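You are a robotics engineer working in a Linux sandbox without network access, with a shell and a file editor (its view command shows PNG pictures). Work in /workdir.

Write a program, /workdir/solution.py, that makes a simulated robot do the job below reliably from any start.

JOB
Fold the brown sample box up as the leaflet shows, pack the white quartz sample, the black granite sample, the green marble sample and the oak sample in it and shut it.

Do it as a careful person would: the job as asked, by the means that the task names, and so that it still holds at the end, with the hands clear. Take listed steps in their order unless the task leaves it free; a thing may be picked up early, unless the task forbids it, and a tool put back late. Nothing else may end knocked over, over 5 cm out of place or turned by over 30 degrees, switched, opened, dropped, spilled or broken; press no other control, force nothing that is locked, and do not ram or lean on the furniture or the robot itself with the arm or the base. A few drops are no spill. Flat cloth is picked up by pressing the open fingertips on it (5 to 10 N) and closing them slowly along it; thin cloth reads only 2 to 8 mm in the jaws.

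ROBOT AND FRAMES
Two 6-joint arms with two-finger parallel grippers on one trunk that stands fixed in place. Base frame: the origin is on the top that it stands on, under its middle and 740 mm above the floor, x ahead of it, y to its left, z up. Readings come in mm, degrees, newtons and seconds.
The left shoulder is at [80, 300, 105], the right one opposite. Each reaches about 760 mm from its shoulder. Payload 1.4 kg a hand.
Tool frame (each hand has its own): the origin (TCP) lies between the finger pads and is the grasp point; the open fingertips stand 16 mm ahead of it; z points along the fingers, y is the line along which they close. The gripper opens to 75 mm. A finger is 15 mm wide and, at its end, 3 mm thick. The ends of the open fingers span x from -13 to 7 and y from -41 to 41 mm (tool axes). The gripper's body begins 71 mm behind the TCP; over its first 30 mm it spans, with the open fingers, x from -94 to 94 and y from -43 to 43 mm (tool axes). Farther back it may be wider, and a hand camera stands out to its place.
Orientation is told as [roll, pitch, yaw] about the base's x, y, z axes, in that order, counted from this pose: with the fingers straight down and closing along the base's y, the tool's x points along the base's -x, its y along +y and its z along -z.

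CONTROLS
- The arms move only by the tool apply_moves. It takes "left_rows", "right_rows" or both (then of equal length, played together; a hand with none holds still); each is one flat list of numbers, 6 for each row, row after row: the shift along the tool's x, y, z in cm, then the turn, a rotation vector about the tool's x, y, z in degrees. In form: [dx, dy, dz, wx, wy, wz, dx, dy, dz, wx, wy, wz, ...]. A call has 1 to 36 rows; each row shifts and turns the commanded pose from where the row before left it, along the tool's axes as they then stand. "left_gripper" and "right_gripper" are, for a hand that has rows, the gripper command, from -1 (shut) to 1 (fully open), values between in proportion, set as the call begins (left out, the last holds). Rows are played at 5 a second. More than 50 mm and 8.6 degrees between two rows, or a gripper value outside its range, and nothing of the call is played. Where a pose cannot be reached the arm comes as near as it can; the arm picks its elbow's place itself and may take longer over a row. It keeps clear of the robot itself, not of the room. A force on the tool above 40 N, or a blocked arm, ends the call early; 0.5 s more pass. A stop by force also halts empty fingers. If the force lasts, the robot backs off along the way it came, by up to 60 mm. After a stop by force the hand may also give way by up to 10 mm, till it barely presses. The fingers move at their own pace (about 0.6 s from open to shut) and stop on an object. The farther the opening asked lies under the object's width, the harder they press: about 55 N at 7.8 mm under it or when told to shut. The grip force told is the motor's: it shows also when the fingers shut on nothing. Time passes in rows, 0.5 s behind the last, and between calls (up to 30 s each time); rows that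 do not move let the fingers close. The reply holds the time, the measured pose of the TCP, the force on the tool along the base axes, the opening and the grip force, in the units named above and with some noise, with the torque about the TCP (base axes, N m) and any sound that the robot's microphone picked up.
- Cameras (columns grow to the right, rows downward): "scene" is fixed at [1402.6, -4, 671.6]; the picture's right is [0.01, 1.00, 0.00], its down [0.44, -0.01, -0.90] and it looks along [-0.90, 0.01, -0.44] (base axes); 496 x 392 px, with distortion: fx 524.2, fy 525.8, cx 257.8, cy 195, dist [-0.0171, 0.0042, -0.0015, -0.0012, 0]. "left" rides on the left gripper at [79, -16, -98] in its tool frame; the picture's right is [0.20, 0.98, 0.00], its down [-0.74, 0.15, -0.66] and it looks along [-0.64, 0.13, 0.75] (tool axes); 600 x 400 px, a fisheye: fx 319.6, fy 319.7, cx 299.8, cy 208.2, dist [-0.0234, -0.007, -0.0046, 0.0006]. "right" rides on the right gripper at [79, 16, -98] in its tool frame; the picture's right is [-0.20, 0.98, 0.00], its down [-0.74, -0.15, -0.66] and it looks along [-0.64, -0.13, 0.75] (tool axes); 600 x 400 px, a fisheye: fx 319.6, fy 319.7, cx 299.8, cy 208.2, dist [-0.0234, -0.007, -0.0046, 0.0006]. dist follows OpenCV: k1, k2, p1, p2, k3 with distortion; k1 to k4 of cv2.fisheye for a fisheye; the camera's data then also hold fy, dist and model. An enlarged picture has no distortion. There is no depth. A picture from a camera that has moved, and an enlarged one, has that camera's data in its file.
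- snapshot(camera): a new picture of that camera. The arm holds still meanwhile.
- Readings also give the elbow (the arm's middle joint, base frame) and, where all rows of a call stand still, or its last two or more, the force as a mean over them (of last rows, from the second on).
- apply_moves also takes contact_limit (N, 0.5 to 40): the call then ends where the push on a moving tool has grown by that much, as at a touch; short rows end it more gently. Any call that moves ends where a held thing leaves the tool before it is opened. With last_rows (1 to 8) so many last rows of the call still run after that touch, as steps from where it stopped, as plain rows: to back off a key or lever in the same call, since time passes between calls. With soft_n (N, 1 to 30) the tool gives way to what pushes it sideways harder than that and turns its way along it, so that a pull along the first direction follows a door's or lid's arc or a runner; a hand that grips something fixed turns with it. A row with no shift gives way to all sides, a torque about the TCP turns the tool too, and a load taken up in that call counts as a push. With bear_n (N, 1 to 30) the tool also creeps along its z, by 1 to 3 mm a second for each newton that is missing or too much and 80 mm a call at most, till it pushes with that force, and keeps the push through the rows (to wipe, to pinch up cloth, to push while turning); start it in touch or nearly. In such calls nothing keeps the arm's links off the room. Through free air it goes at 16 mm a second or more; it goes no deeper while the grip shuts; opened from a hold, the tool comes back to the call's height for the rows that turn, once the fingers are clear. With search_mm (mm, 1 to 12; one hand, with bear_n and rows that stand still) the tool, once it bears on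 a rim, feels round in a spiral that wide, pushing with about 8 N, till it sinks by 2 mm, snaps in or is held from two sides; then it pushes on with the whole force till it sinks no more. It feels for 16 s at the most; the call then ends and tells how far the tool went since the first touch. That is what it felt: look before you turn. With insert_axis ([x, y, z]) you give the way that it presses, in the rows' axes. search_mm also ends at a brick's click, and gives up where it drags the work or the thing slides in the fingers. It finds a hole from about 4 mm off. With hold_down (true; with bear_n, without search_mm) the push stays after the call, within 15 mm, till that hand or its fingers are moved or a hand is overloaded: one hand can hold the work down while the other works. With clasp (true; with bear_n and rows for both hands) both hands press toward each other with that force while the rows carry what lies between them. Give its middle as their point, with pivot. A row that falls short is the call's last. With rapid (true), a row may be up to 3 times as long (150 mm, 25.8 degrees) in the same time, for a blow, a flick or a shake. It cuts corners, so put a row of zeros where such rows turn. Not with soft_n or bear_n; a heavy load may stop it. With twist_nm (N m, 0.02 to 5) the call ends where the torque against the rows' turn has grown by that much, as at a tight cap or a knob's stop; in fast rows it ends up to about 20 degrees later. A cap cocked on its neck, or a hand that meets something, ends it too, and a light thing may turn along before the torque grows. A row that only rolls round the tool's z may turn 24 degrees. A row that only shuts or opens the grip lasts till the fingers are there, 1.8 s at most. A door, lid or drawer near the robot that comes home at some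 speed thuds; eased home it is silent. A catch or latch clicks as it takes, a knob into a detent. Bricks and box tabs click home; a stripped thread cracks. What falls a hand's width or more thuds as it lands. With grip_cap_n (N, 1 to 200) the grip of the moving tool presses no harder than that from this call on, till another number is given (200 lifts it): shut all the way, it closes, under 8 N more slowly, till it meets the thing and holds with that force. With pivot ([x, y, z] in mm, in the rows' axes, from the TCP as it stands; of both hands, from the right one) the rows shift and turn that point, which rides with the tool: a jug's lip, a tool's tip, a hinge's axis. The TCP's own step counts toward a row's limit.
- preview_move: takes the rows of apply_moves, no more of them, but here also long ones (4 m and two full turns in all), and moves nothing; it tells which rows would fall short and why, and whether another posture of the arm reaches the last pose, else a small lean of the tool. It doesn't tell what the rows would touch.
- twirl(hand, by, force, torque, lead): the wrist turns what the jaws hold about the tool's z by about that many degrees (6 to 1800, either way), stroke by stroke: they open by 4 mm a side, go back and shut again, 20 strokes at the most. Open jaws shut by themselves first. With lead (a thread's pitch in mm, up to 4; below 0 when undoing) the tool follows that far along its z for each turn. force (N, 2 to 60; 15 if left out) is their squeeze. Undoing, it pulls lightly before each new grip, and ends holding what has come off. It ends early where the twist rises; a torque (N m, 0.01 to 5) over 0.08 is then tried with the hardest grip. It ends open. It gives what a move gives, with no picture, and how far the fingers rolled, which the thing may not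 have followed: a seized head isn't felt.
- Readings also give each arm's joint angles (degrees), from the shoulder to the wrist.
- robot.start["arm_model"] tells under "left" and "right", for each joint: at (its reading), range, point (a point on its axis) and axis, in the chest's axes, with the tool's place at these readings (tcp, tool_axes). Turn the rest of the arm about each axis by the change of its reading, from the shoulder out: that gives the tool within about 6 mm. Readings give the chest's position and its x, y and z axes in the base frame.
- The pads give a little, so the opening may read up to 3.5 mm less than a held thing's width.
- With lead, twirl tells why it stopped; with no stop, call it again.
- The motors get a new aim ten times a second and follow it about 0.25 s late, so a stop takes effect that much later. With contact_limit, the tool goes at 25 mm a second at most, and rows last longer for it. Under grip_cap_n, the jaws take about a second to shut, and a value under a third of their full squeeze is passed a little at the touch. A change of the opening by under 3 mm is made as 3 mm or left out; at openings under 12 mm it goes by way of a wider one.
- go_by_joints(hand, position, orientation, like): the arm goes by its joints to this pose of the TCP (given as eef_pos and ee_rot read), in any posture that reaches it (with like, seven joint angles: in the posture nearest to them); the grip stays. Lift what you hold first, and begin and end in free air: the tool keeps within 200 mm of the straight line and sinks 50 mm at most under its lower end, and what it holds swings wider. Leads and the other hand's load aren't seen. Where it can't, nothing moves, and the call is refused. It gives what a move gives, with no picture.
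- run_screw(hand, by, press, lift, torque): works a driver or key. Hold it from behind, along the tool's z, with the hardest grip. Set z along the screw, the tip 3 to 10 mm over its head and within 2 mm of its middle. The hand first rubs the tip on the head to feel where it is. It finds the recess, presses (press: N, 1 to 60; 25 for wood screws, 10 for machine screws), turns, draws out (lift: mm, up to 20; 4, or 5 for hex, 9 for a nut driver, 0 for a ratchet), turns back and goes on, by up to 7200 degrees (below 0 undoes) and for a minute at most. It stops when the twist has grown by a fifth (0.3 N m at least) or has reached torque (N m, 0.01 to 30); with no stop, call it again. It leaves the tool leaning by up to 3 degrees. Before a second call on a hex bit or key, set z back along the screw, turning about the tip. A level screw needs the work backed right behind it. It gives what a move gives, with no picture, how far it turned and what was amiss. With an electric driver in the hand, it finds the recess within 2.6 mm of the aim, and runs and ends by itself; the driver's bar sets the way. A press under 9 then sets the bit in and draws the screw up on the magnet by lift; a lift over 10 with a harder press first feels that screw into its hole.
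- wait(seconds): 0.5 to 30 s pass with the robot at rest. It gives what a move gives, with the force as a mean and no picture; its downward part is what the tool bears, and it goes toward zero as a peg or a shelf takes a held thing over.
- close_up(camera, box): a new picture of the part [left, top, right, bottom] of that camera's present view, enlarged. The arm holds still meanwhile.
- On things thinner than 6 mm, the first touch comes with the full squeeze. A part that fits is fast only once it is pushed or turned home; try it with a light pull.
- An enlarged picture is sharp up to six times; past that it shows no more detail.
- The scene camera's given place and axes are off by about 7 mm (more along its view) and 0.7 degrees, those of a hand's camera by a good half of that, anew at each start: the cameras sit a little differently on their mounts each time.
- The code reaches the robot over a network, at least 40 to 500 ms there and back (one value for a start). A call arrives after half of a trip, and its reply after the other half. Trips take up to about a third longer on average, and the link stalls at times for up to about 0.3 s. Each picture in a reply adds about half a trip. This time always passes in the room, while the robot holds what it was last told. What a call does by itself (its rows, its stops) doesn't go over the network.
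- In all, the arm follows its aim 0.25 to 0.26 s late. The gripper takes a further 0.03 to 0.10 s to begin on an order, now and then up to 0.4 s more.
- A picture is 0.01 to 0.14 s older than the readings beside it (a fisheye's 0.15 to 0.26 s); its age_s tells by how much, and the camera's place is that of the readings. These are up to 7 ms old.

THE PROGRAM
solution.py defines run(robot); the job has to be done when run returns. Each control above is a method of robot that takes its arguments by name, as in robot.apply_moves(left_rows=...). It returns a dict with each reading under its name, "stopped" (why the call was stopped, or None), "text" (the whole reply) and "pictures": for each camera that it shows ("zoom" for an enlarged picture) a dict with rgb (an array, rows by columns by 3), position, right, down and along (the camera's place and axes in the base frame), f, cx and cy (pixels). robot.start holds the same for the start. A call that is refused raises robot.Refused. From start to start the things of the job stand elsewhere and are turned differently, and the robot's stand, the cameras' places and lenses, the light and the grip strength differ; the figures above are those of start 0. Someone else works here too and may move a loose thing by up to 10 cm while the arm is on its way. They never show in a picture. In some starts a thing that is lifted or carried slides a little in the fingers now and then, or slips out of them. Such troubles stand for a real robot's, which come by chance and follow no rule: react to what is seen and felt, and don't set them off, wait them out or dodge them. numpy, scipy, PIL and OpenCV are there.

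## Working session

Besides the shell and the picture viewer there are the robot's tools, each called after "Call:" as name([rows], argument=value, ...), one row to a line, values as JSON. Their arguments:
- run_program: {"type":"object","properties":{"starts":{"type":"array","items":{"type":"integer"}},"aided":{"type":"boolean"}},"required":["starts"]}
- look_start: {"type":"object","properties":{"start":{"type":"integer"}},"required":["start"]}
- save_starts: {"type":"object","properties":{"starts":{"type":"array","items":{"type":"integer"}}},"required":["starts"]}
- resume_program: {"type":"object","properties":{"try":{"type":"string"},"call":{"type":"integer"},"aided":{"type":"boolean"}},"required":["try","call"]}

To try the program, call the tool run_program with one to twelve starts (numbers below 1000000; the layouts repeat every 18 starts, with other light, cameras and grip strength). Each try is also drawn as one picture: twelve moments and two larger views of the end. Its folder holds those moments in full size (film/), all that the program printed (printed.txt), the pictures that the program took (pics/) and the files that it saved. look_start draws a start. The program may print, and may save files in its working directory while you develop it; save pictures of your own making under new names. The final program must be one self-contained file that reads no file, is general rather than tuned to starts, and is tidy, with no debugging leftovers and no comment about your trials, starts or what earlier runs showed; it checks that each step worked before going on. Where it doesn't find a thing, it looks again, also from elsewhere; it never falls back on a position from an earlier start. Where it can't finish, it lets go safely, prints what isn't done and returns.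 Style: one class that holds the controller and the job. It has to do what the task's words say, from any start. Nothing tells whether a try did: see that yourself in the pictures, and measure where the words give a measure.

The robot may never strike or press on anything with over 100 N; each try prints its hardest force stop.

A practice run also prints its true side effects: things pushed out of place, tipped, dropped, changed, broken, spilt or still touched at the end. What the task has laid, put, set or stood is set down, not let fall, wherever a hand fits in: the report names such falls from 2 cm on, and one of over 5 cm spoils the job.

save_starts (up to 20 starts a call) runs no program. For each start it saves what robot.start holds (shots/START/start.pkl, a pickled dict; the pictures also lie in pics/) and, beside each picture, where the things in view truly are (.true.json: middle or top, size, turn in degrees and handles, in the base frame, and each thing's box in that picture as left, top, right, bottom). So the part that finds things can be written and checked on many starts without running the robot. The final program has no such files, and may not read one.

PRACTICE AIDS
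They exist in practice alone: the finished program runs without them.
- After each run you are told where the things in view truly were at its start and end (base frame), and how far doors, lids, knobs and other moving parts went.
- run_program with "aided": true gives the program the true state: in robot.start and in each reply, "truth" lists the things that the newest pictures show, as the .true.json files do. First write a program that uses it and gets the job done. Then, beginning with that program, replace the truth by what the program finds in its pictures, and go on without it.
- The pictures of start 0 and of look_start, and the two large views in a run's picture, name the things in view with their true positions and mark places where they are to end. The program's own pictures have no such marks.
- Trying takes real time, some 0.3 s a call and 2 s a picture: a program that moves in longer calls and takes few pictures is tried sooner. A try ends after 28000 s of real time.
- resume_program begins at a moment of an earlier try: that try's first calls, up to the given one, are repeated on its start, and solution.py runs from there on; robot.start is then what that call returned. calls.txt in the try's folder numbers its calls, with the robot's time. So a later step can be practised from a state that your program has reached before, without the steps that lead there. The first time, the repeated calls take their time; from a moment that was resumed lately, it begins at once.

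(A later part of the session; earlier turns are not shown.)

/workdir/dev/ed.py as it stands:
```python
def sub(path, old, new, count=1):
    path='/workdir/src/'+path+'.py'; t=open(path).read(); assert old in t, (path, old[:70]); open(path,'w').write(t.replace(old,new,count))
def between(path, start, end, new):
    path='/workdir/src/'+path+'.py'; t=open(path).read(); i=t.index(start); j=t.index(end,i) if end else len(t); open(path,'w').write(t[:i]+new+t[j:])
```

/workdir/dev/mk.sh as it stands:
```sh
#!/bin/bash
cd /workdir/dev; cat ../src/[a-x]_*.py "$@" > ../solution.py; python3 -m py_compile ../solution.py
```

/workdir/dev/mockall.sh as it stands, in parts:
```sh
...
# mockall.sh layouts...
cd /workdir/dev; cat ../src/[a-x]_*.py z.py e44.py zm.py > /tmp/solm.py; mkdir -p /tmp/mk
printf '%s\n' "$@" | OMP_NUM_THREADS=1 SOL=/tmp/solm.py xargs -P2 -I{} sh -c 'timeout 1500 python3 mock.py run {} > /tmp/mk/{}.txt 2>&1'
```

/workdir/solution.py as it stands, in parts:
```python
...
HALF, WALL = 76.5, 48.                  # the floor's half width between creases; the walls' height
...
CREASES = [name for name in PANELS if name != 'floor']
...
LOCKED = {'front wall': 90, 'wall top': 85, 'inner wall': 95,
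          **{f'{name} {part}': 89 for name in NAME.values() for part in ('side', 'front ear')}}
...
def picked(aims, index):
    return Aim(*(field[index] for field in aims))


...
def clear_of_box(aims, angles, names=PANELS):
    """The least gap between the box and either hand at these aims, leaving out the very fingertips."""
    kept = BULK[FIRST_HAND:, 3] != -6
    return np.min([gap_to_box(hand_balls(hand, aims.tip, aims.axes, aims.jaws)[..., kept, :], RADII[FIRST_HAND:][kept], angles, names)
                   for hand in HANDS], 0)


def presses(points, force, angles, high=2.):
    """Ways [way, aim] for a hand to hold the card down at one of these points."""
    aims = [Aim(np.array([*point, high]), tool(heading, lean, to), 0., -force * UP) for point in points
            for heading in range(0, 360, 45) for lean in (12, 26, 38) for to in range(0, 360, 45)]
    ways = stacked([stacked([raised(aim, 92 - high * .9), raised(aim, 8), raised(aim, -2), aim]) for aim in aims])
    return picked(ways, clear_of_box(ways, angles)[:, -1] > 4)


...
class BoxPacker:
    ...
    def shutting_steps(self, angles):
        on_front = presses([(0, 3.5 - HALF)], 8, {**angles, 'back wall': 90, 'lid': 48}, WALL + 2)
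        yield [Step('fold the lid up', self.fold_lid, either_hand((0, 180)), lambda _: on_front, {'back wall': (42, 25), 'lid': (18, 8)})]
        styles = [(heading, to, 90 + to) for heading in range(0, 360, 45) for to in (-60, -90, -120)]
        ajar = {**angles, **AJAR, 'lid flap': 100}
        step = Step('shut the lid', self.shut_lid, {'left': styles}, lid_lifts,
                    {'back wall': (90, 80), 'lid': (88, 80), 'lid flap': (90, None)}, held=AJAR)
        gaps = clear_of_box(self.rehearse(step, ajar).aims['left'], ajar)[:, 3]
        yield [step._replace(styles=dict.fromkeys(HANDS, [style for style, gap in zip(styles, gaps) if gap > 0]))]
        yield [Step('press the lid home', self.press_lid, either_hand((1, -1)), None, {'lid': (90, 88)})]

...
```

```bash
cd /workdir; cp -r src /tmp/src_1525; cat > /tmp/ed1.py <<'EOF'
import sys
sys.path.insert(0,'/workdir/dev')
from ed import *
sub('h_job', """        on_front = presses([(0, 3.5 - HALF)], 8, {**angles, 'back wall': 90, 'lid': 48}, WALL + 2)
""", """        swing = [{**angles, 'back wall': 90, 'lid': lid} for lid in (0, 16, 32, 48)]
        on_front = presses([(0, 3.5 - HALF)], 8, *swing, high=WALL + 2)
""")
sub('b_box', '''def presses(points, force, angles, high=2.):
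    """Ways [way, aim] for a hand to hold the card down at one of these points."""''',
'''def presses(points, force, *states, high=2.):
    """Ways [way, aim] for a hand to hold the card down at one of these points, clear of the box in all these states."""''')
sub('b_box', "    return picked(ways, clear_of_box(ways, angles)[:, -1] > 4)\n", "    return picked(ways, np.min([clear_of_box(picked(ways, np.s_[:, -1]), angles) for angles in states], 0) > 4)\n")
EOF
python3 /tmp/ed1.py; cd /workdir; dev/mk.sh; cat > /tmp/t1.py <<'EOF'
import sys; sys.path.insert(0,'/workdir')
from solution import *
a={**dict.fromkeys(CREASES,0.),**LOCKED,'left back ear':90,'right back ear':90,'left lid wing':95,'right lid wing':95,'lid flap':58}
for lids in ((48,),(0,16,32,48)):
    w=presses([(0, 3.5 - HALF)], 8, *[{**a,'back wall':90,'lid':l} for l in lids], high=WALL+2)
    print(lids,len(w.tip))
EOF
OMP_NUM_THREADS=1 python3 /tmp/t1.py; cat dev/mockall.sh; cat dev/e47.py | head -60; ls runs/085_start46 runs/086_start46
```

```text
(48,) 23
(0, 16, 32, 48) 17
#!/bin/bash
# mockall.sh layouts...
cd /workdir/dev; cat ../src/[a-x]_*.py z.py e44.py zm.py > /tmp/solm.py; mkdir -p /tmp/mk
printf '%s\n' "$@" | OMP_NUM_THREADS=1 SOL=/tmp/solm.py xargs -P2 -I{} sh -c 'timeout 1500 python3 mock.py run {} > /tmp/mk/{}.txt 2>&1'
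def rows_for(start,poses):
    tip,axes=start; rows=[]
    for t,a in poses:
        rows+=[*((t-a@TIP-tip+axes@TIP)@axes/10),*turn_of(axes.T@a)]; tip,axes=t,a
    return np.round(rows,4).tolist()
def run(robot):
    d=Z(robot); rng=np.random.default_rng(1); data=[]
    for h in HANDS: d.resync(h)
    d.move({h:[drawn_in(h,0)] for h in HANDS}); d.go_to({})
    d.move({'left':[REST['left']._replace(jaws=0.)]},still=4)
    done=0
    while done<24:
        a=Aim(np.array([rng.uniform(230,400),rng.uniform(-120,120),75.]),tool(rng.uniform(-180,180),rng.choice([12,26,38]),rng.uniform(0,360)),0.)
        q=joints_for('left',a)
        if spare(q)<8 or gap_to_robot(balls('left',q,0.))<50: continue
        jaws=[0.,40.][done%2]
        try: d.go_to({'left':a,'right':REST['right']._replace(jaws=jaws,tip=REST['right'].tip+done%2*UP)})
        except RuntimeError: continue
        d.call('wait',seconds=.5)
        done+=1; lq=inverse('left',*d.read('left')); L=balls('left',lq,0.); n=0; h='right'
        for _ in range(3000):
            axes=tool(rng.uniform(-180,180),rng.choice([0,0,12,26]),rng.uniform(0,360))
            end=a.tip+rng.normal(0,1,3)*[40,40,10]; way=toward(rng.uniform(-200,20)); tips=end+way*np.arange(30)[::-1,None]*7
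            q=inverse(h,tips,np.array([axes]*30))
            if spare(q).min()<3: continue
            b=balls(h,q,jaws); g=gap_between_arms(b,L[None])
            if g[0]<45 or g.min()>-25 or gap_to_robot(b).min()<40: continue
            q0=inverse(h,*d.sent[h]); qs=np.array([q0+t*(q[0]-q0) for t in np.linspace(0,1,9)])
            if gap_between_arms(balls(h,qs,jaws),L[None]).min()<40: continue
            try: r=robot.preview_move(right_rows=rows_for(d.sent[h],[forward(h,x) for x in qs[2:7:2]]+[(t,axes) for t in tips]))
            except robot.Refused as e: continue
            data.append((jaws,lq,tips,axes,r['text'])); n+=1
            if n>=14: break
    pickle.dump(data,open('arms.pkl','wb'))
runs/085_start46:
arms.pkl
body.pkl
calls.txt
film
film.png
pics
printed.txt
solution.py

runs/086_start46:
arms.pkl
calls.txt
film
film.png
pics
printed.txt
solution.py
```

```bash
cd /workdir; cat src/e_see.py
```

```text
    # -------------------------------------------------------------------------------- seeing

    def state(self):
        return np.r_[(*self.offset.values(), self.place, [self.angles[name] for name in CREASES], np.zeros(6))]

    def camera(self, shot, state=None):
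        """The true place and axes of the camera that took a picture."""
        state = self.state() if state is None else state
        errors, jolt = state[ERRORS[shot.camera]], state[JOLT]
        if shot.camera == 'scene':
            return shot.eye + errors[:3], turn_by(errors[3:]) @ shot.axes
        tip, axes = forward(shot.camera, shot.joints + errors)
        axes = turn_by(jolt[3:]) @ axes
        return tip + jolt[:3] + axes @ (shot.eye + self.mount[shot.camera]), axes @ shot.axes

    def spots(self, shot, points, state=None):
        eye, axes = self.camera(shot, state)
        return pixels(shot.picture, (points - eye) @ axes)

    def shot_of(self, camera, picture):
        tip, axes = self.read(camera) if camera in HANDS else (ZERO, np.eye(3))
        edges = edge_maps(picture['rgb'])
        shot = Shot(camera, picture, inverse(camera, tip, axes) if camera in HANDS else None, (picture['position'] - tip) @ axes,
                    axes.T @ np.stack([picture[key] for key in ('right', 'down', 'along')], 1),
                    edges, softened(edges, 2, 41).astype(np.float16), np.zeros(edges.shape[2:], np.uint8))
        shot.clear[4:-4, 4:-4] = 1
        if camera in HANDS:
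            cv2.circle(shot.clear, (round(picture['cx']), round(picture['cy'])), 400, 0, 160)
            shot.clear[335:] = 0
            for side in (1, -1):
                corners = (FINGER + self.jaws(camera) / 2 * EY) * [1, side, 1]
                cv2.fillConvexPoly(shot.clear, cv2.convexHull(pixels(picture, (corners - shot.eye) @ shot.axes).astype(np.int32)), 0)
        eye, axes = self.camera(shot)
        parts = [(height * UP, POLE_FOOT_RADIUS if height < POLE_FOOT_HEIGHT else POLE_RADIUS + height / 30) for height in range(10, 700, 20)]
        for hand in HANDS:
            parts += list(zip(balls(hand, self.joints(hand), self.jaws(hand)), RADII))[:FIRST_FOREARM if hand == camera else None]
        for middle, radius in parts:
            ray = (middle - eye) @ axes
            if ray[2] > .3 * length(ray):
                cv2.circle(shot.clear, pixels(picture, ray).astype(int).tolist(), int(picture['f'] * (radius + 5) / length(ray)), 0, -1)
        return shot

    def snap(self, camera, points=None):
        """A new picture. That of the scene camera is enlarged on these points, or on the box."""
        if camera in HANDS:
            return self.shot_of(camera, self.call('snapshot', camera=camera)['pictures'][camera])
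        spots = self.spots(self.lenses[camera], self.in_room(Aim(card_points(self.angles)[1], np.eye(3))).tip if points is None else points)
        size = self.lenses[camera].clear.shape[::-1]
        box = np.r_[(spots.min(0) - 12).clip(0, np.subtract(size, 40)), (spots.max(0) + 12).clip(40, size)]
        return self.shot_of(camera, self.call('close_up', camera=camera, box=box.tolist())['pictures']['zoom'])

    def sighting(self, shot, state):
        """The card's lines as a picture should show them, and how much each point counts."""
        axes, origin = frame_of(state[PLACE])
        lines, seen = box_lines(dict(zip(CREASES, state[ANGLES])), (self.camera(shot, state)[0] - origin) @ axes)
        spots, ahead = self.spots(shot, np.stack([lines.points, lines.points + lines.ways]) @ axes.T + origin, state)
        return Lines(spots, ahead - spots, lines.dark), seen * shot.clear[cells_of(shot.clear, spots)] * length(ahead - spots).clip(max=1)

    def slopes(self, shot, state):
        """How the pixels of the card's lines move with each tracked number: [point, 2, number]."""
        def spots(state):
            axes, origin = frame_of(state[PLACE])
            return self.spots(shot, box_lines(dict(zip(CREASES, state[ANGLES])), None)[0].points @ axes.T + origin, state)

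        return np.stack([spots(state + .01 * unit) for unit in np.eye(len(state))], -1) / .01 - spots(state)[..., None] / .01

    def snapped(self, shot, state, slopes, reaches):
        """Draws the card's lines onto the edges nearby. Gives the state, how well it matches and what the picture tells."""
        start, prior = self.state(), np.linalg.inv(self.doubts)
        for reach in reaches:
            lines, weights = self.sighting(shot, state)
            used, offs = weights > 0, np.arange(-reach, reach + .1, .5)
            normals = (lines.ways[:, ::-1] * [-1, 1] / (length(lines.ways)[:, None] + 1e-9))[used]
            probes = lines.points[used, None] + normals[:, None] * offs[:, None]
            layers = (lines.dark * len(DIRECTIONS) + direction_across(lines.ways))[used, None] + 0 * offs
            found = ndimage.map_coordinates(shot.edges.reshape(-1, *shot.clear.shape), [layers, probes[..., 1], probes[..., 0]], float, 1)
            found *= shot.clear[cells_of(shot.clear, probes)] / 255
            best = (found * np.exp(-(offs / reach) ** 2 / 2.9)).argmax(1)
            strength = found[np.arange(len(best)), best] * (abs(offs[best]) < reach) * weights[used]
            rows, step = dot(np.swapaxes(slopes[used], 1, 2), normals[:, None]), 0 * state
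            for _ in range(4):
                trust = strength / (1 + ((offs[best] - rows @ step) / max(1, reach / 4)) ** 2) ** 1.5 / 4
                told = rows.T * trust @ rows
                step = np.linalg.solve(told + prior, rows.T @ (trust * offs[best]) + prior @ (start - state))
            state = state + step
        matched = strength @ np.exp(-(offs[best] - rows @ step) ** 2 / 2)
        return Fit(matched - (state - start) @ prior @ (state - start) / 2, matched / (weights.sum() + 10), weights.sum(), state, told + prior)

    def aligned(self, shot):
        """The best fit of the box to a picture, sought among all states that the present doubts allow."""
        state = self.state()
        slopes, (lines, weights) = self.slopes(shot, state), self.sighting(shot, state)
        used = weights > 0
        guesses = np.random.default_rng(0).multivariate_normal(0 * state, 1.2 * self.doubts, 4000, method='cholesky')
        cells = cells_of(shot.clear, lines.points[used] + np.moveaxis(slopes[used] @ guesses.T, -1, 0))
        scores = shot.soft[(1 * lines.dark[used], direction_across(lines.ways[used]), *cells)] * shot.clear[cells] @ weights[used]
        starts = [state, *(state + guesses[np.argsort(-scores)[:6]])]
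        state = max((self.snapped(shot, start, slopes, (9, 6, 4)) for start in starts), key=lambda fit: fit.score).state
        return self.snapped(shot, state, self.slopes(shot, state), (4, 3, 3))

    def take_in(self, fit):
        self.offset = {camera: fit.state[part] for camera, part in ERRORS.items()}
        self.place, self.angles = fit.state[PLACE], dict(zip(CREASES, fit.state[ANGLES]))
        self.doubts[:-6, :-6] = np.linalg.inv(fit.certainty)[:-6, :-6]

    def outline_scores(self, shot, lines, middle, count, cell, yaws):
        """How well level lines match a picture [yaw, x, y], with their frame at each cell of a square around `middle`."""
        rim = int(length(lines.points[:, :2]).max() / cell) + 1
        grid = square_grid(middle, count + rim, cell)
        edges = np.array([[cv2.dilate(part, np.ones((3, 3))) for part in kind] for kind in shot.edges])
        scores, heights = np.zeros((len(yaws), 2 * count + 1, 2 * count + 1), np.float32), np.round(lines.points[:, 2] / 8)
        for height in np.unique(heights):
            level = Lines(*(field[heights == height] for field in lines))
            spots, along_x, along_y = self.spots(shot, grid + level.points[:, 2].mean() * UP + np.array([ZERO, EX, EY])[:, None, None])
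            ways = np.array([c * (along_x - spots) + s * (along_y - spots) for c, s in zip(*cos_sin(DIRECTIONS))])
            cells = cells_of(shot.clear, spots)
            maps = softened(edges[(slice(None), direction_across(ways), *cells)], 1, int(105 / cell)) * shot.clear[cells] * length(ways).clip(max=1).astype(np.float32)
            for score, yaw in zip(scores, yaws):
                corners = np.round(level.points @ turn_by(yaw * UP).T / cell).astype(int) + rim
                directions = np.round((azimuth_of(level.ways) + yaw) / 15).astype(int) % len(DIRECTIONS)
                for (x, y, _), direction, dark in zip(corners, directions, level.dark):
                    score += maps[int(dark), direction, x:x + 2 * count + 1, y:y + 2 * count + 1]
        return scores

    def blocks_in(self, shot, middle, reach):
        """The blocks of a sample's size that a picture shows near a point, the clearest first."""
        yaws, count, tones = np.arange(0, 90, 3.), int(reach / 2), tints(shot.picture)
        grid, scores = square_grid(middle, count, 2), self.outline_scores(shot, sample_lines(), middle, count, 2, yaws)
        cells = cells_of(shot.clear, self.spots(shot, CELLS[self.tray]))
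        tray, colours = tones[(slice(None), *cells)][:, shot.clear[cells] > 0], sample_colours(*tones)
        if tray.shape[1] > 30:
            colours &= length(np.moveaxis(tones, 0, -1) - np.median(tray, 1)) > .25
        cells = cells_of(shot.clear, self.spots(shot, square_grid(middle, count + 9, 2) + (TRAY_FLOOR + SAMPLE_HEIGHT) * UP))
        *shares, shown = ndimage.uniform_filter(1. * np.array([*colours * shot.clear, shot.clear])[(slice(None), *cells)], (1, 19, 19))[:, 9:-9, 9:-9]
        shares = shares / shown.clip(.5)
        merits = scores.max(0) * shares.sum(0).clip(0, .7) ** .5
        return [Block(merits[cell], np.array([*grid[cell][:2], yaws[scores[(slice(None), *cell)].argmax()]]), shares[(slice(None), *cell)])
                for cell in peaks_of(merits, grid, 6, lambda a, b: length(a - b) / SAMPLE) if merits[cell] > 3.5]

    def map_table(self, shots):
        """Maps what stands on the table and where it ends. What no picture shows is kept off as a low thing."""
        views = []
        for camera in ERRORS:
            own = [(shot, tints(shot.picture), cells_of(shot.clear, self.spots(shot, CELLS))) for shot in shots if shot.camera == camera]
            bright, yellow, red = np.hstack([tones[(slice(None), *cells)][:, shot.clear[cells] > 0] for shot, tones, cells in own])
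            lit = np.percentile(bright + yellow, 90)
            pale = .45 * np.median(yellow[woody(bright + yellow - lit, yellow, red)])
            for shot, (bright, yellow, red), cells in own:
                labels = ndimage.label(woody(bright + yellow - lit, yellow, red) & (yellow > pale) & (shot.clear > 0))[0]
                wood = (np.bincount(labels.ravel()) > labels.size / 30)[labels] & (labels > 0)
                far = np.where(shot.clear[cells], length(CELLS - self.camera(shot)[0]) if camera in HANDS else 740, 999)
                views.append([far] + [field[cells] for field in (bright + yellow - lit, yellow, red, wood)]
                             + [wood[cells_of(wood, self.spots(shot, CELLS + 100 * UP))]])
        far, warmth, yellow, red, wood, clear_above = np.swapaxes(views, 0, 1)
        shown, patch = far < 750, np.ones((3, 3))
        other = ndimage.binary_dilation(ndimage.binary_opening(shown & (wood == 0), patch[None]), patch[None])
        table = ndimage.binary_opening((shown & ~other).any(0), patch)
        table |= (length(CELLS[..., None, :2] - MOUNTS[:, :2]) < MOUNTS[:, 2] + 25).any(-1)
        under_box = gap_to_box(self.in_box(Aim(CELLS, np.eye(3))).tip[..., None, :], 0, self.angles) < 15
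        blue = np.take_along_axis(shown & (yellow < .12) & (warmth < -.45), far.argmin(0)[None], 0)[0]
        self.tray = largest_patch(ndimage.binary_opening(blue & largest_patch(table), patch[:2, :2]))
        beside_tray = distances_to(self.tray) < 30
        dark = shown.any(0) & ~(shown & ((warmth > -.42) | (red > .45))).any(0)
        void = ndimage.binary_dilation(ndimage.binary_opening(dark & ~beside_tray, patch, 3), patch, 2) & ~table & ~self.tray
        tall = ndimage.binary_closing(ndimage.binary_opening(shown.any(0) & ~table & ~void & ~beside_tray, patch, 2), patch, 3)
        labels, count = ndimage.label(tall)
        on_table, seen_over = (ndimage.mean(cells, labels, range(count + 1))[labels] for cells in (largest_patch(table), clear_above.any(0)))
        tall = ndimage.binary_opening(tall & (on_table > .2) & ~under_box, patch, 2)
        void |= shown.any(0) & (distances_to(largest_patch(table)) > -35) & ~table & ~tall & ~beside_tray & ~under_box
        self.to_void, self.to_tall = distances_to(void), distances_to(tall & (seen_over < .85))
        self.to_thing = distances_to(ndimage.binary_opening(~table & ~void & ~under_box, patch) | self.tray | tall)

    # -------------------------------------------------------------------------------- looking

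    def doubt(self, part, by):
        index = np.arange(len(self.doubts))[part]
        self.doubts[index, index] += np.square(by)

    def doubt_angles(self, creases, by):
        self.doubt([ANGLES.start + CREASES.index(name) for name in creases], by)

    def worth(self, shot, creases):
        """How much a picture tells of the box's place, and of the angles of these creases."""
        state, bent_state = self.state(), self.state()
        bent_state[ANGLES] += 4 * np.isin(CREASES, creases)
        lines, weights = self.sighting(shot, state)
        (x, y), (along_x, along_y) = (self.sighting(shot, bent_state)[0].points - lines.points).T, lines.ways.T
        return np.sqrt(weights.sum()) + 2 * np.sqrt(weights @ abs(x * along_y - y * along_x).clip(max=3))

    def view(self, target, creases=None, hands=HANDS, shunned=()):
        """Takes a picture of a point (of the box, if creases are given), from elsewhere than the shunned ones."""
        options = []
        for hand in hands:
            aims = viewpoints(hand, target, (215, 265) if creases is not None else (250, 300, 350))
            joints = joints_for(hand, aims)
            middles = balls(hand, joints, 75.)
            rooms = np.min([3 * spare(joints), self.gap_to_all(middles),
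                            gap_between_arms(middles, bulk(OTHER[hand], REST[OTHER[hand]])[1]), np.full(len(joints), 30)], 0)
            for index in np.flatnonzero(rooms > ENOUGH):
                shot = self.lenses[hand]._replace(joints=joints[index] - self.offset[hand])
                eye = self.camera(shot)[0]
                merit = (eye - target)[2] / 8 if creases is None else self.worth(shot, creases)
                merit += min([length(eye - self.camera(old)[0]) for old in shunned] + [160]) / 8 + rooms[index] / 3
                options.append((merit - length(joints[index] - self.joints(hand)) / 50, hand, picked(aims, index)))
        if not options:
            raise RuntimeError('no camera gets a view')
        _, hand, aim = max(options, key=lambda option: option[0])
        self.go_to({hand: aim})
        return self.snap(hand)

    def view_box(self, creases=(), **options):
        wanted = np.isin(list(PANELS), creases)[OWNERS]
        points = box_lines(self.angles, None)[0].points
        target = .7 * points[wanted].mean(0) + .3 * points.mean(0) if wanted.any() else points.mean(0) / 2
        return self.view(self.in_room(Aim(target, np.eye(3))).tip, creases, **options)

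    def follow(self, shots):
        """Corrects what is tracked by the pictures that match it, and gives their fits."""
        fits = []
        for shot in shots:
            self.doubt(ERRORS[shot.camera], .1 * (shot.camera in HANDS))
            fits.append(self.aligned(shot))
            if fits[-1].match > MATCH:
                self.take_in(fits[-1])
        return fits

    def fits_well(self, shots):
        return all(fit.shown < 40 or fit.match > GOOD_MATCH[shot.camera] for shot, fit in zip(shots, self.follow(shots)))

    def locate_box(self, shots, place, reach, turn):
        """The likeliest places of the box within this reach and this turn of a place."""
        yaws, count = place[2] + np.arange(-turn, turn, 3.), int(reach / 5)
        lines, seen = box_lines(self.angles, 999 * UP)
        lines, scores = Lines(*(field[(seen > 0) & (abs(lines.ways[:, 2]) < .15)] for field in lines)), 0
        for shot in shots:
            bright, yellow, red = tints(shot.picture)
            wood = cv2.morphologyEx(np.uint8(woody(bright + yellow - 5.7, yellow, red)), cv2.MORPH_CLOSE, np.ones((9, 9)))
            found = self.outline_scores(shot._replace(clear=shot.clear * cv2.erode(wood, np.ones((9, 9)))), lines, place, count, 5, yaws)
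            scores = scores + ndimage.maximum_filter(found, (3, 9, 9), mode='wrap').clip(0) ** 2 + found / 10
        places = square_grid(place, count, 5) + yaws[:, None, None, None] * UP
        return [places[index] for index in peaks_of(scores, places, 4, lambda a, b: apart(a, b) / 60)]

    def settle_on(self, guesses, shots):
        """Takes the guess at the box's place that fits the pictures best, if it fits most of them, and tells whether it does."""
        known, outcomes = (self.offset, self.place, self.angles, self.doubts), []
        for guess in guesses:
            self.offset, self.place, self.angles, self.doubts = known[0], guess, known[2], known[3].copy()
            self.doubt(PLACE, FIRST_DOUBTS[PLACE])
            fits = [fit for fit in self.follow(shots) if fit.match > MATCH]
            outcomes.append((sum(fit.score for fit in fits), len(fits) > len(shots) / 2, (self.offset, self.place, self.angles, self.doubts)))
        _, found, best = max(outcomes, key=lambda outcome: outcome[0])
        self.offset, self.place, self.angles, self.doubts = best if found else known
        return found

    def survey(self):
        """Pictures of the table all round, from the hands held high and from the scene camera."""
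        shots = []
        for swings in ((0, 0), (-45, 15), (-85, 25), (25, -85), (15, -45)):
            self.go_to({hand: drawn_in(hand, swing) for hand, swing in zip(HANDS, swings)})
            shots += [self.snap(hand) for hand, swing in zip(HANDS, swings) if swing <= 0]
        self.go_to({})
        return shots + [self.snap('scene', np.array([(0, 300, 0), (0, -480, 0), (300, -480, 0), (560, -100, 0), (560, 200, 0)]))]

    def find_box(self, shots):
        """Finds the box from these pictures and from nearer ones, which it adds to them."""
        for turn in range(3):
            guesses, views = self.locate_box(shots[-12:], (250, 0, 0), 400, 180), []
            self.place = guesses[turn]
            for hand in ('left', 'left', 'right', 'right'):
                with suppress(RuntimeError):
                    views.append(self.view_box(hands=[hand], shunned=views))
            shots += views
            for hand in HANDS:
                error = mount_error([shot for shot in shots if shot.camera == hand], self.robot.start[f'{hand}_opening'])
                self.mount[hand] = self.mount[hand] if error is None else error
            if self.settle_on(guesses, views + [self.snap('scene')]):
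                return
        raise RuntimeError('the box is not to be seen')

    def measure(self, creases, shots):
        """Finds the angles of these creases by trying them all, together with those of the crease that each hangs on.
        Tells whether the pictures leave no doubt."""
        jolts, sure = [fit.state[JOLT] for fit in self.follow(shots)], True
        for name in sorted(creases, key=CREASES.index):
            parent = PANELS[name].parent
            tried = {name: range(-9, 140, 3), **{parent: range(0, 97, 6) for _ in range(parent in creases)}}
            trials, scores = np.array(list(product(*tried.values())), float), []
            for angles in trials:
                self.angles.update(zip(tried, angles))
                scores.append(0.)
                for shot, jolt in zip(shots, jolts):
                    lines, weights = self.sighting(shot, np.r_[self.state()[:-6], jolt])
                    scores[-1] += shot.soft[(1 * lines.dark, direction_across(lines.ways), *cells_of(shot.clear, lines.points))] @ weights
            best = trials[np.argmax(scores)]
            self.angles.update(zip(tried, best))
            sure &= max(scores) > np.max(scores, where=abs(trials.sum(1) - best.sum()) > 15, initial=-99) + 2
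        self.doubt_angles(creases, 2)
        return self.fits_well(shots) and sure

    def track(self, shots):
        """Follows the box in these pictures. Where they do not show it as they should, it is sought around its place."""
        known = self.offset, self.place, self.angles, self.doubts.copy()
        if not self.fits_well(shots):
            guesses = [known[1], self.place]
            self.offset, self.place, self.angles, self.doubts = known
            wide = self.snap('scene', self.place * [1, 1, 0] + 380 * toward(np.arange(0, 360, 45)))
            self.settle_on(guesses + self.locate_box(shots + [wide], self.place, 130, 39), shots + [wide])

    def inspect(self, creases):
        """Measures where the box is and how these creases stand."""
        self.doubt(PLACE, (3, 3, 2))
        self.doubt_angles(creases, 6)
        self.angles, shots = dict(self.angles), []
        for turn in range(3):
            shots.append(self.view_box(creases, shunned=shots[1:]))
            if not turn:
                shots.insert(0, self.snap('scene'))
            self.track(shots)
            if self.measure(creases, shots):
                break

    def find_samples(self, names, middle):
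        """Finds these samples near a point, looking from more and more sides till each has shown its own colour."""
        taken = [place for name, place in self.sample_places().items() if name not in names]
        blocks, shots, middle = [], [], middle * [1, 1, 0]
        for turn in range(7):
            target = middle + 20 * UP + (turn > 3) * 110 * toward(120 * turn)
            with suppress(RuntimeError):
                shots.append(self.view(target, shunned=shots))
                blocks += [block for block in self.blocks_in(shots[-1], target, 170)
                           if all(length((block.place - place)[:2]) > 25 for place in taken)]
            found = merged(blocks)
            if turn and len(found) >= len(names):
                merits = np.array([block.merit * block.shares.clip(0, .5) for block in found]).T[[list(SLOTS).index(name) for name in names]]
                rows, columns = optimize.linear_sum_assignment(np.log(merits + .1), True)
                if merits[rows, columns].min() > 3:
                    self.samples.update({name: found[column].place for name, column in zip(names, columns)})
                    return shots
        raise RuntimeError('a sample is not to be seen')

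    def sample_places(self):
        return {**self.samples, **{name: self.in_room(Aim(np.array([*SLOTS[name], 0]), np.eye(3))).tip for name in self.packed}}

    def tray_middle(self):
        if not self.tray.any():
            raise RuntimeError('the tray is not to be seen')
        return CELLS[self.tray].mean(0)
```

```bash
cd /workdir; cat src/c_pictures.py
```

```text
# ------------------------------------------------------------------------------------ pictures

# A picture with its camera's name and joint angles, the camera's place and axes as seen from the fingertips,
# its edge maps, sharp and softened, and which of its pixels are clear of the robot.
Shot = namedtuple('Shot', 'camera picture joints eye axes edges soft clear')
# Points on straight lines: their ways along them, and whether the line is a dark one or a step in colour.
Lines = namedtuple('Lines', 'points ways dark')
Fit = namedtuple('Fit', 'score match shown state certainty')
# A thing of a sample's size: how clearly it shows, its place, and its share of each sample's colour.
Block = namedtuple('Block', 'merit place shares')
DIRECTIONS = np.arange(0, 180, 15)
GOOD_MATCH = {'scene': .38, 'left': .24, 'right': .24}
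MATCH = .2                                                    # the least share of its lines that a picture of the box shows
FINGER = np.array([(14, -4, 4), (14, 7, 4), (-12, -4, 4), (14, -4, -70), (14, 28, -62), (-95, -4, -62), (-95, 15, -62)])

# What is tracked, as one vector: the errors of both arms' joints and of the scene camera, the box's place,
# its creases' angles, and an error of the camera that holds for one picture only.
ERRORS = {'left': slice(0, 6), 'right': slice(6, 12), 'scene': slice(12, 18)}
PLACE, ANGLES, JOLT = slice(18, 21), slice(21, 21 + len(CREASES)), slice(-6, None)
FIRST_DOUBTS = np.r_[[1.5, 1, 1, 1.5, 2, 2.5] * 2, 7, 7, 7, .7, .7, .7, 15, 15, 4, [.3] * len(CREASES), .7, .7, .7, .3, .3, .3]


def pixels(picture, rays):
    """Where rays, given along the camera's right, down and view, meet its picture."""
    x, y, z = np.moveaxis(rays, -1, 0)
    scale = 1 / np.maximum(z, 1)
    if picture.get('model') == 'fisheye':
        off = np.hypot(x, y) + 1e-9
        angle = np.minimum(np.arctan2(off, z), 1.4)
        scale = angle * np.polyval([*picture['dist'][::-1], 1], angle ** 2) / off
    return np.stack([picture['cx'] + picture['f'] * scale * x, picture['cy'] + picture.get('fy', picture['f']) * scale * y], -1)


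def cells_of(image, spots):
    """The rows and columns of an image that lie nearest to these pixels."""
    return (spots[..., 1] + .5).clip(0, image.shape[-2] - 1).astype(int), (spots[..., 0] + .5).clip(0, image.shape[-1] - 1).astype(int)


def direction_across(ways):
    return np.round(azimuth_of(ways) / 15 + 6).astype(int) % len(DIRECTIONS)


def edge_maps(rgb):
    """How strongly [kind, direction, row, column] a picture shows a step in colour (0) and a dark line (1)."""
    red, green, blue = np.log(np.moveaxis(rgb, -1, 0) + np.float32(12))
    tones = np.dstack([(red + green + blue) / 3, 1.25 * (red - blue), 4 * (green - .7 * red - .3 * blue)])
    y, x = np.mgrid[-9:10, -9:10]
    maps = np.zeros((2, len(DIRECTIONS), *red.shape), np.uint8)
    for index, (c, s) in enumerate(zip(*cos_sin(DIRECTIONS))):
        off, fade = x * c + y * s, np.exp(-(y * c - x * s) ** 2 / 24.5)
        step, bell = off * np.exp(-off ** 2 / 2.4) * fade, np.exp(-off ** 2 / 6.5) * fade
        line = bell * (off ** 2 - np.average(off ** 2, weights=bell))
        strength = np.stack([length(cv2.filter2D(tones, -1, step / abs(step).sum())) / .045,
                             cv2.filter2D(tones[..., 0], -1, line / abs(line).sum()).clip(0) / .0175])
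        maps[:, index] = 255 * (strength / (strength + 1)) ** 2
    return maps


def tints(picture):
    """For each pixel, on a log scale: its brightness, its red over blue and its red over green."""
    red, green, blue = np.log(np.moveaxis(cv2.GaussianBlur(picture['rgb'], (0, 0), 1.5), -1, 0) + np.float32(12))
    return np.stack([(red + green + blue) / 3, red - blue, red - green])


def sample_colours(bright, yellow, red):
    """Which pixels have the colour of each sample, in the order of SLOTS."""
    return np.array([(bright > 5.05) & (abs(yellow) < .33), bright < 4.15,
                     (red < .05) & (yellow > .1) & (bright < 5.35), (yellow > .75) & (bright > 4.4)])


def merged(blocks):
    """Joins what several pictures show of the same blocks. Polished stone can glare white, so white counts least."""
    groups = []
    for block in sorted(blocks, key=lambda block: -block.merit):
        near = [group for group in groups if length((group[0].place - block.place)[:2]) < SAMPLE - 5]
        if not near:
            groups.append([block])
        elif length((near[0][0].place - block.place)[:2]) < SAMPLE / 2:
            near[0].append(block)
    shares = [np.array([block.shares for block in group]) for group in groups]
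    return [Block(sum(block.merit for block in group), group[0].place, np.r_[part[:, 0].min(), part[:, 1:].max(0)])
            for group, part in zip(groups, shares)]


def looks_like(shares, name, packed):
    """Whether a block with these shares of each colour can be this sample."""
    shares = {other: share for other, share in zip(SLOTS, shares) if other not in packed}
    return max(shares.values()) <= max(shares[name], .2)


def woody(warmth, yellow, red):
    """Which pixels show wood or card, by their warmth against that of the best lit wood."""
    return ((warmth > -.22) | (yellow > .62) & (warmth > -.6)) & (red < .45)


def softened(maps, reach, around):
    """Edge maps that forgive a miss of `reach` cells, less what the grain shows in the cells around."""
    disc = cv2.getStructuringElement(cv2.MORPH_ELLIPSE, (2 * reach + 1,) * 2)
    soft = np.array([[cv2.GaussianBlur(cv2.dilate(part, disc), (0, 0), reach) for part in kind] for kind in maps], np.float32) / 255
    return soft - ndimage.uniform_filter(soft, (1, 1, around, around)) - .02


def along_outline(corners, step):
    """Points spread along an outline's longer sides, and their ways."""
    corners = np.array([(x, y, 0.) for x, y in corners])
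    for start, way in zip(corners, np.roll(corners, -1, 0) - corners):
        count = round(length(way) / step)
        for part in (np.arange(count) + .5) / max(count, 1):
            yield start + part * way, way / length(way)


def flat_lines():
    """The edges, creases and slots of the flat blank on both of its faces, and the panel that each point is on."""
    def on_crease(point, name):
        return name != 'floor' and abs((point[:2] - PANELS[name].crease) @ PANELS[name].outward[:2]) < .1

    rows = [((sign * x, -69.3, CARD), EX, True, 0) for sign in NAME for x in (31, 42, 53)]
    for index, (name, panel) in enumerate(PANELS.items()):
        for point, way in along_outline(panel.outline, 9):
            if not any(on_crease(point, child) for child in CREASES if PANELS[child].parent == name):
                rows += [(point + height * UP, way, on_crease(point, name), index) for height in (0, CARD)]
    *lines, owners = map(np.array, zip(*rows))
    return Lines(*lines), owners


FLAT_LINES, OWNERS = flat_lines()
BOUNDS = np.array([(np.min(panel.outline, 0), np.max(panel.outline, 0)) for panel in PANELS.values()])


def box_lines(angles, eye):
    """The card's lines in the box's frame, and how well an eye sees them there. Those of a panel seen edge-on fall together."""
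    axes, shifts = map(np.array, zip(*folded(angles).values()))
    points, ways = dot(axes[OWNERS], FLAT_LINES.points[:, None]) + shifts[OWNERS], dot(axes[OWNERS], FLAT_LINES.ways[:, None])
    flat = np.array([0] + [angles[name] for name in CREASES])[OWNERS] < 25
    lines = Lines(points, ways, FLAT_LINES.dark & flat)
    if eye is None:
        return lines, None
    starts, ends = (points - shifts[:, None]) @ axes, (eye - shifts[:, None]) @ axes
    share = (CARD / 2 - starts[..., 2]) / (ends - starts + 1e-9)[..., 2]
    met = (starts + share[..., None] * (ends - starts))[..., :2]
    hidden = (share > 0) & (share < 1) & (met > BOUNDS[:, :1] - .1).all(-1) & (met < BOUNDS[:, 1:] + .1).all(-1)
    slant = abs(ends[OWNERS, 0, 2] - CARD / 2) / length(eye - points)
    return lines, ~hidden.any(0) * np.clip(slant / .12, .3, 1)


def mount_error(shots, jaws):
    """The shift of a hand's camera that puts the open fingertips where these pictures show them."""
    shot, grey = shots[0], np.max([shot.picture['rgb'] for shot in shots], 0).mean(-1)

    def spots(points, shift=ZERO):
        return pixels(shot.picture, (points - shot.eye - shift) @ shot.axes)

    tips, shown = np.array([(10, side * (jaws / 2 + 1.5), .5) for side in (-1, 1)]), []
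    for tip in tips:
        patch = tip + np.arange(-36, 26, .25)[:, None, None] * UP + np.arange(-18, 18, .25)[:, None] * EY
        view = ndimage.gaussian_filter(ndimage.map_coordinates(grey, spots(patch).T[::-1], order=1).T, 1)
        finger, behind = np.percentile(view[:20], 8), np.median(view[-40:])
        labels = ndimage.label(view < (finger + behind) / 2)[0]
        part = labels == np.bincount(labels[:5].ravel(), labels[:5].ravel() > 0).argmax()
        end = np.flatnonzero(part.sum(1) >= 6).max(initial=0)
        if behind < 1.7 * finger or not 40 < end < len(view) - 8 or part[end - 12].sum() > 40:
            return None
        shown.append(spots(patch[end, part[end - 5]].mean(0)))
    return optimize.least_squares(lambda shift: np.r_[(spots(tips, shift) - shown).ravel() / .6, shift / 3], ZERO).x


def sample_lines():
    corners = mirrored([(SAMPLE / 2, -SAMPLE / 2), (SAMPLE / 2, SAMPLE / 2)])
    rows = [(point + (TRAY_FLOOR + height) * UP, way, False) for point, way in along_outline(corners, 9) for height in (0, SAMPLE_HEIGHT)]
    return Lines(*map(np.array, zip(*rows)))


def square_grid(middle, count, cell):
    steps = cell * np.arange(-count, count + 1)
    return np.stack(np.meshgrid(middle[0] + steps, middle[1] + steps, 0., indexing='ij'), -1)[:, :, 0]


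def peaks_of(merits, places, count, spacing):
    """The indices of the highest merits whose places lie well apart."""
    merits, peaks = merits.copy(), []
    for _ in range(count):
        peaks.append(np.unravel_index(merits.argmax(), merits.shape))
        merits[spacing(places, places[peaks[-1]]) < 1] = -np.inf
    return peaks


def viewpoints(hand, target, distances):
    """Aims from which a hand's camera shows a point above its fingers."""
    axes = np.array([tool(heading, lean, azimuth_of(FOOT[hand] - target)) for heading in range(0, 360, 30) for lean in (0, 15, 30)])
    return stacked([Aim(target - turn @ [82 - .34 * far, -16 * SIDE[hand], .94 * far - 114], turn, 75.) for turn in axes for far in distances])
```

```bash
cd /workdir; dev/mk.sh z.py e44.py; cat dev/e44.py; cat dev/z.py | cut -c1-220
```

```text
TRIES=4; MOVES=9; OVERRIDE=False

# ---- development only
import pickle,zlib,base64,time,traceback,os
STATE=None; OVERRIDE=True; VERBOSE=True; STOP_AT=None; TRIES=2; MOVES=6; MOCK=False; FRESH=False; STAY=False; SET={}; STEPS=99
np.set_printoptions(precision=1,suppress=True,linewidth=220)
def AB(k): return ''.join(w[0] for w in k.split()).upper() if k not in('lid','lid flap') else k[-4:].strip()
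def FM(v): return ','.join(f'{x:.0f}' for x in v)
class Z(BoxPacker):
    def __init__(s,robot):
        BoxPacker.__init__(s,robot); s.things={}; s.ncall=0; s.log=[]; s.tag='start'; s.fresh={}; s.resumed=False; s.shown={}
        if STATE:
            st=pickle.loads(zlib.decompress(base64.b64decode(STATE))); s.__dict__.update(st); s.resumed=True; s.ncall=NCALL; s.fresh={}
            s.aim={h:Aim(*a) for h,a in s.aim.items()}; s.lenses={k:Shot(*v) for k,v in s.lenses.items()}
            for k in ('to_thing','to_tall','to_void'): setattr(s,k,getattr(s,k).astype(float))
        s.truth(robot.start); s.cpu=time.process_time()
    def say(s,*a): print(f"[{s.ncall} {s.reading['time_s']:.0f}s]",*a)
    def truth(s,r):
        t=r.get('truth')
        for x in (t['things'] if isinstance(t, dict) else t or []):
            k=x['name'].replace('brown sample box', '').strip() or 'box'; s.things[k]=x; s.fresh[k]=s.ncall
    def call(s,control,**k):
        r=BoxPacker.call(s,control,**k); s.ncall+=1; s.truth(r)
        if r.get('stopped'): s.say('STOPPED',r['stopped'])
        if 'short by' in r['text']: s.say([l for l in r['text'].split('\n') if 'short' in l])
        for l in r['text'].split('\n'):
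            if l.startswith('heard'): s.say(l)
        if r.get('pictures'):
            s.log.append(dict(n=s.ncall,tag=s.tag,camera=k['camera'],reading={k:v for k,v in s.reading.items() if k not in('pictures','truth','text')},things=dict(s.things),fresh=dict(s.fresh),
                 state=s.state(),doubts=s.doubts.astype(np.float32),mount=dict(s.mount),samples=dict(s.samples),packed=list(s.packed)))
        return r
    def true_place(s):
        b=s.things.get('box'); return np.array([*b['centre'][:2],b['yaw']],float) if b else s.place
    def true_angles(s): return {k:s.things[k]['now'] if k in s.things else s.angles[k] for k in CREASES}
    def follow(s,shots):
        if MOCK: return [Fit(50,.5,200,s.state(),None) for _ in shots]
        fits=BoxPacker.follow(s,shots); s.lastfits=' '.join(f'{q.camera[0]}{f.match:.2f}/{f.shown:.0f}' for q,f in zip(shots,fits)); return fits
    def compare(s,tag,creases=CREASES):
        if 'box' not in s.things: return s.say(tag,FM(s.place),getattr(s,'lastfits',''),*[f'{AB(k)} {s.angles[k]:.0f}' for k in creases if creases is not CREASES])
        if MOCK: return
        B,o=frame_of(s.place); e=shift_to(s.place,s.true_place()); T=s.true_angles(); bad=[k for k in CREASES if abs(T[k]-s.angles[k])>10]
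        s.say(tag,'at',FM(s.true_place()),'err',FM(e),getattr(s,'lastfits',''),*[f"{AB(k)} {s.angles[k]:.0f}/{T[k]:.0f}" for k in CREASES if k in bad or creases is not CREASES and k in creases])
        if OVERRIDE and s.fresh.get('box',-9)>=s.ncall-3:
            if length(e*[1,1,2])>22: s.say('OVERRIDE place'); s.place=s.true_place(); s.doubt(PLACE,(4,4,2))
            if tag=='inspect':
                if [k for k in bad if k in creases]: s.say('OVERRIDE angles')
                s.angles={**s.angles,**{k:T[k] for k in bad}}
    def track(s,shots): BoxPacker.track(s,shots); s.compare('track')
    def measure(s,creases,shots):
        if MOCK: return True
        r=BoxPacker.measure(s,creases,shots); s.say('measure',r,len(shots),s.lastfits,*[f'{AB(k)} {s.angles[k]:.0f}' for k in creases]); return r
    def inspect(s,creases):
        s.tag='after '+s.tag.replace('after ',''); BoxPacker.inspect(s,creases); s.compare('inspect',creases)
    def get_ready(s):
        if s.resumed and FRESH:
            s.sent={h:s.read(h) for h in HANDS}; s.aim={h:Aim(*s.pose(h),s.jaws(h)) for h in HANDS}
            for h in HANDS: s.resync(h)
            s.snap('scene'); s.place=s.true_place(); s.angles=s.true_angles(); s.doubt(PLACE,(5,5,2)); s.inspect([])
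        if s.resumed: s.tries=Counter(); s.__dict__.update(SET); return
        BoxPacker.get_ready(s); s.compare('found'); s.say('mount',*s.mount.values(),'offs',*s.offset.values())
        s.say(*[f"{k} {FM(v)}"+(f" e{FM(v[:2]-s.things[k+' sample']['centre'][:2])}" if k+' sample' in s.things else '') for k,v in s.samples.items()])
    def find_place(s,plans,*a):
        t=time.process_time(); g=BoxPacker.find_place(s,plans,*a); s.say('goal',g[0] is not None and FM(g[0]),f'{g[1]:.0f} {time.process_time()-t:.0f}s'); return g
    def make_room(s,group):
        if not STAY: return BoxPacker.make_room(s,group)
        return max((s.rehearse(step,s.angles) for step in group),key=lambda p:s.choose(p,s.place).room)
    def carry_out(s,plan):
        c=s.choose(plan,s.place); s.tag=plan.step.words; s.moves=getattr(s,'moves',0)+1
        if s.moves>MOVES: raise SystemExit
        s.say('DO',plan.step.words,FM(plan.step.script.args[0][-1]) if 'move' in s.tag else '',c.hand,c.style,f'room {c.room:.0f}',f'hold {FM(c.hold.tip[-1])} z{FM(100*c.hold.axes[-1][:,2])} up{FM(100*c.hold.axes[-1][2,:
        BoxPacker.carry_out(s,plan)
    def work(s,*a,**k):
        BoxPacker.work(s,*a,**k)
        if s.rehearsal is None and VERBOSE and not MOCK: s.rep()
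    def rep(s):
        B,o=frame_of(s.place); h=s.worker; T=s.true_angles() if 'box' in s.things else {}
        ch={k:v for k,v in T.items() if abs(v-s.shown.get(k,0))>2}; s.shown.update(ch); e=shift_to(s.true_place(),s.place); e[:2]=(e*[1,1,0]@B)[:2]
        s.say('  ',f"{FM((s.pose(h)[0]-o)@B)} e{FM((s.pose(h)[0]-s.aim[h].tip)@B)} F{FM(s.felt(h)@B)} op{s.jaws(h):.0f}",f"H{FM(s.felt(OTHER[h])@B)}" if s.holding else '','|',*[f'{AB(k)}={v:.0f}' for k,v in ch.items()],'
    def save(s):
        d={k:v for k,v in s.__dict__.items() if k not in('robot','reading','log','cpu','tries','known_rooms')}
        d['aim']={h:tuple(a) for h,a in s.aim.items()}; d['lenses']={k:tuple(v._replace(edges=None,soft=None,picture={a:b for a,b in v.picture.items() if a!='rgb'})) for k,v in s.lenses.items()}
        for k in ('to_thing','to_tall','to_void'): d[k]=d[k].round().astype(np.int16)
        d['holding']=None
        open(f'state_{s.ncall}.txt','w').write(base64.b64encode(zlib.compress(pickle.dumps(d))).decode()); pickle.dump(s.log,open('log.pkl','wb'))
    def attempt(s,group):
        s.save(); s.say('STEP',group[0].words,len(group),f'cpu {time.process_time()-s.cpu:.0f}')
        if STOP_AT and STOP_AT in group[0].words or sum(s.tries.values())>=STEPS: raise SystemExit
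        s.moves=0
        if max(s.tries[q.words] for q in group)>=TRIES: raise SystemExit
        BoxPacker.attempt(s,group)
def run(robot):
    import sys; out=sys.stdout
    if not MOCK: sys.stdout=open('log.txt','w',buffering=1)
    d=Z(robot)
    try: d.run()
    except SystemExit: pass
    except Exception: traceback.print_exc(file=__import__('sys').stdout)
    d.save(); d.say('END',f'cpu {time.process_time()-d.cpu:.0f}')
    sys.stdout=out; print('END',dict(d.tries) if len(str(d.tries))<90 else [(k,v) for k,v in d.tries.items() if v>1],d.tag)
def _play(s,poses):
    before={h:inverse(h,*s.read(h)) for h in poses}; sent={h:inverse(h,*s.sent[h]) for h in poses}
    try: BoxPacker.play(s,poses)
    except RuntimeError as t:
        m=re.search(r'row (\d+) \((\w+) hand\): the arm was blocked',str(t))
        if m and m[2] in poses:
            h,k=m[2],int(m[1]); now=inverse(h,*s.read(h)); s.say('BLOCK before',before[h],'err',sent[h]-before[h],'after',now-before[h],'force',s.reading[h+'_wrist_force'],'of',len(poses[h]))
            for i in range(max(0,k-3),min(k+1,len(poses[h]))): s.say('  row',i+1,inverse(h,*poses[h][i])-now,round(length(poses[h][i][0]-s.read(h)[0])))
        raise
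Z.play=_play
```

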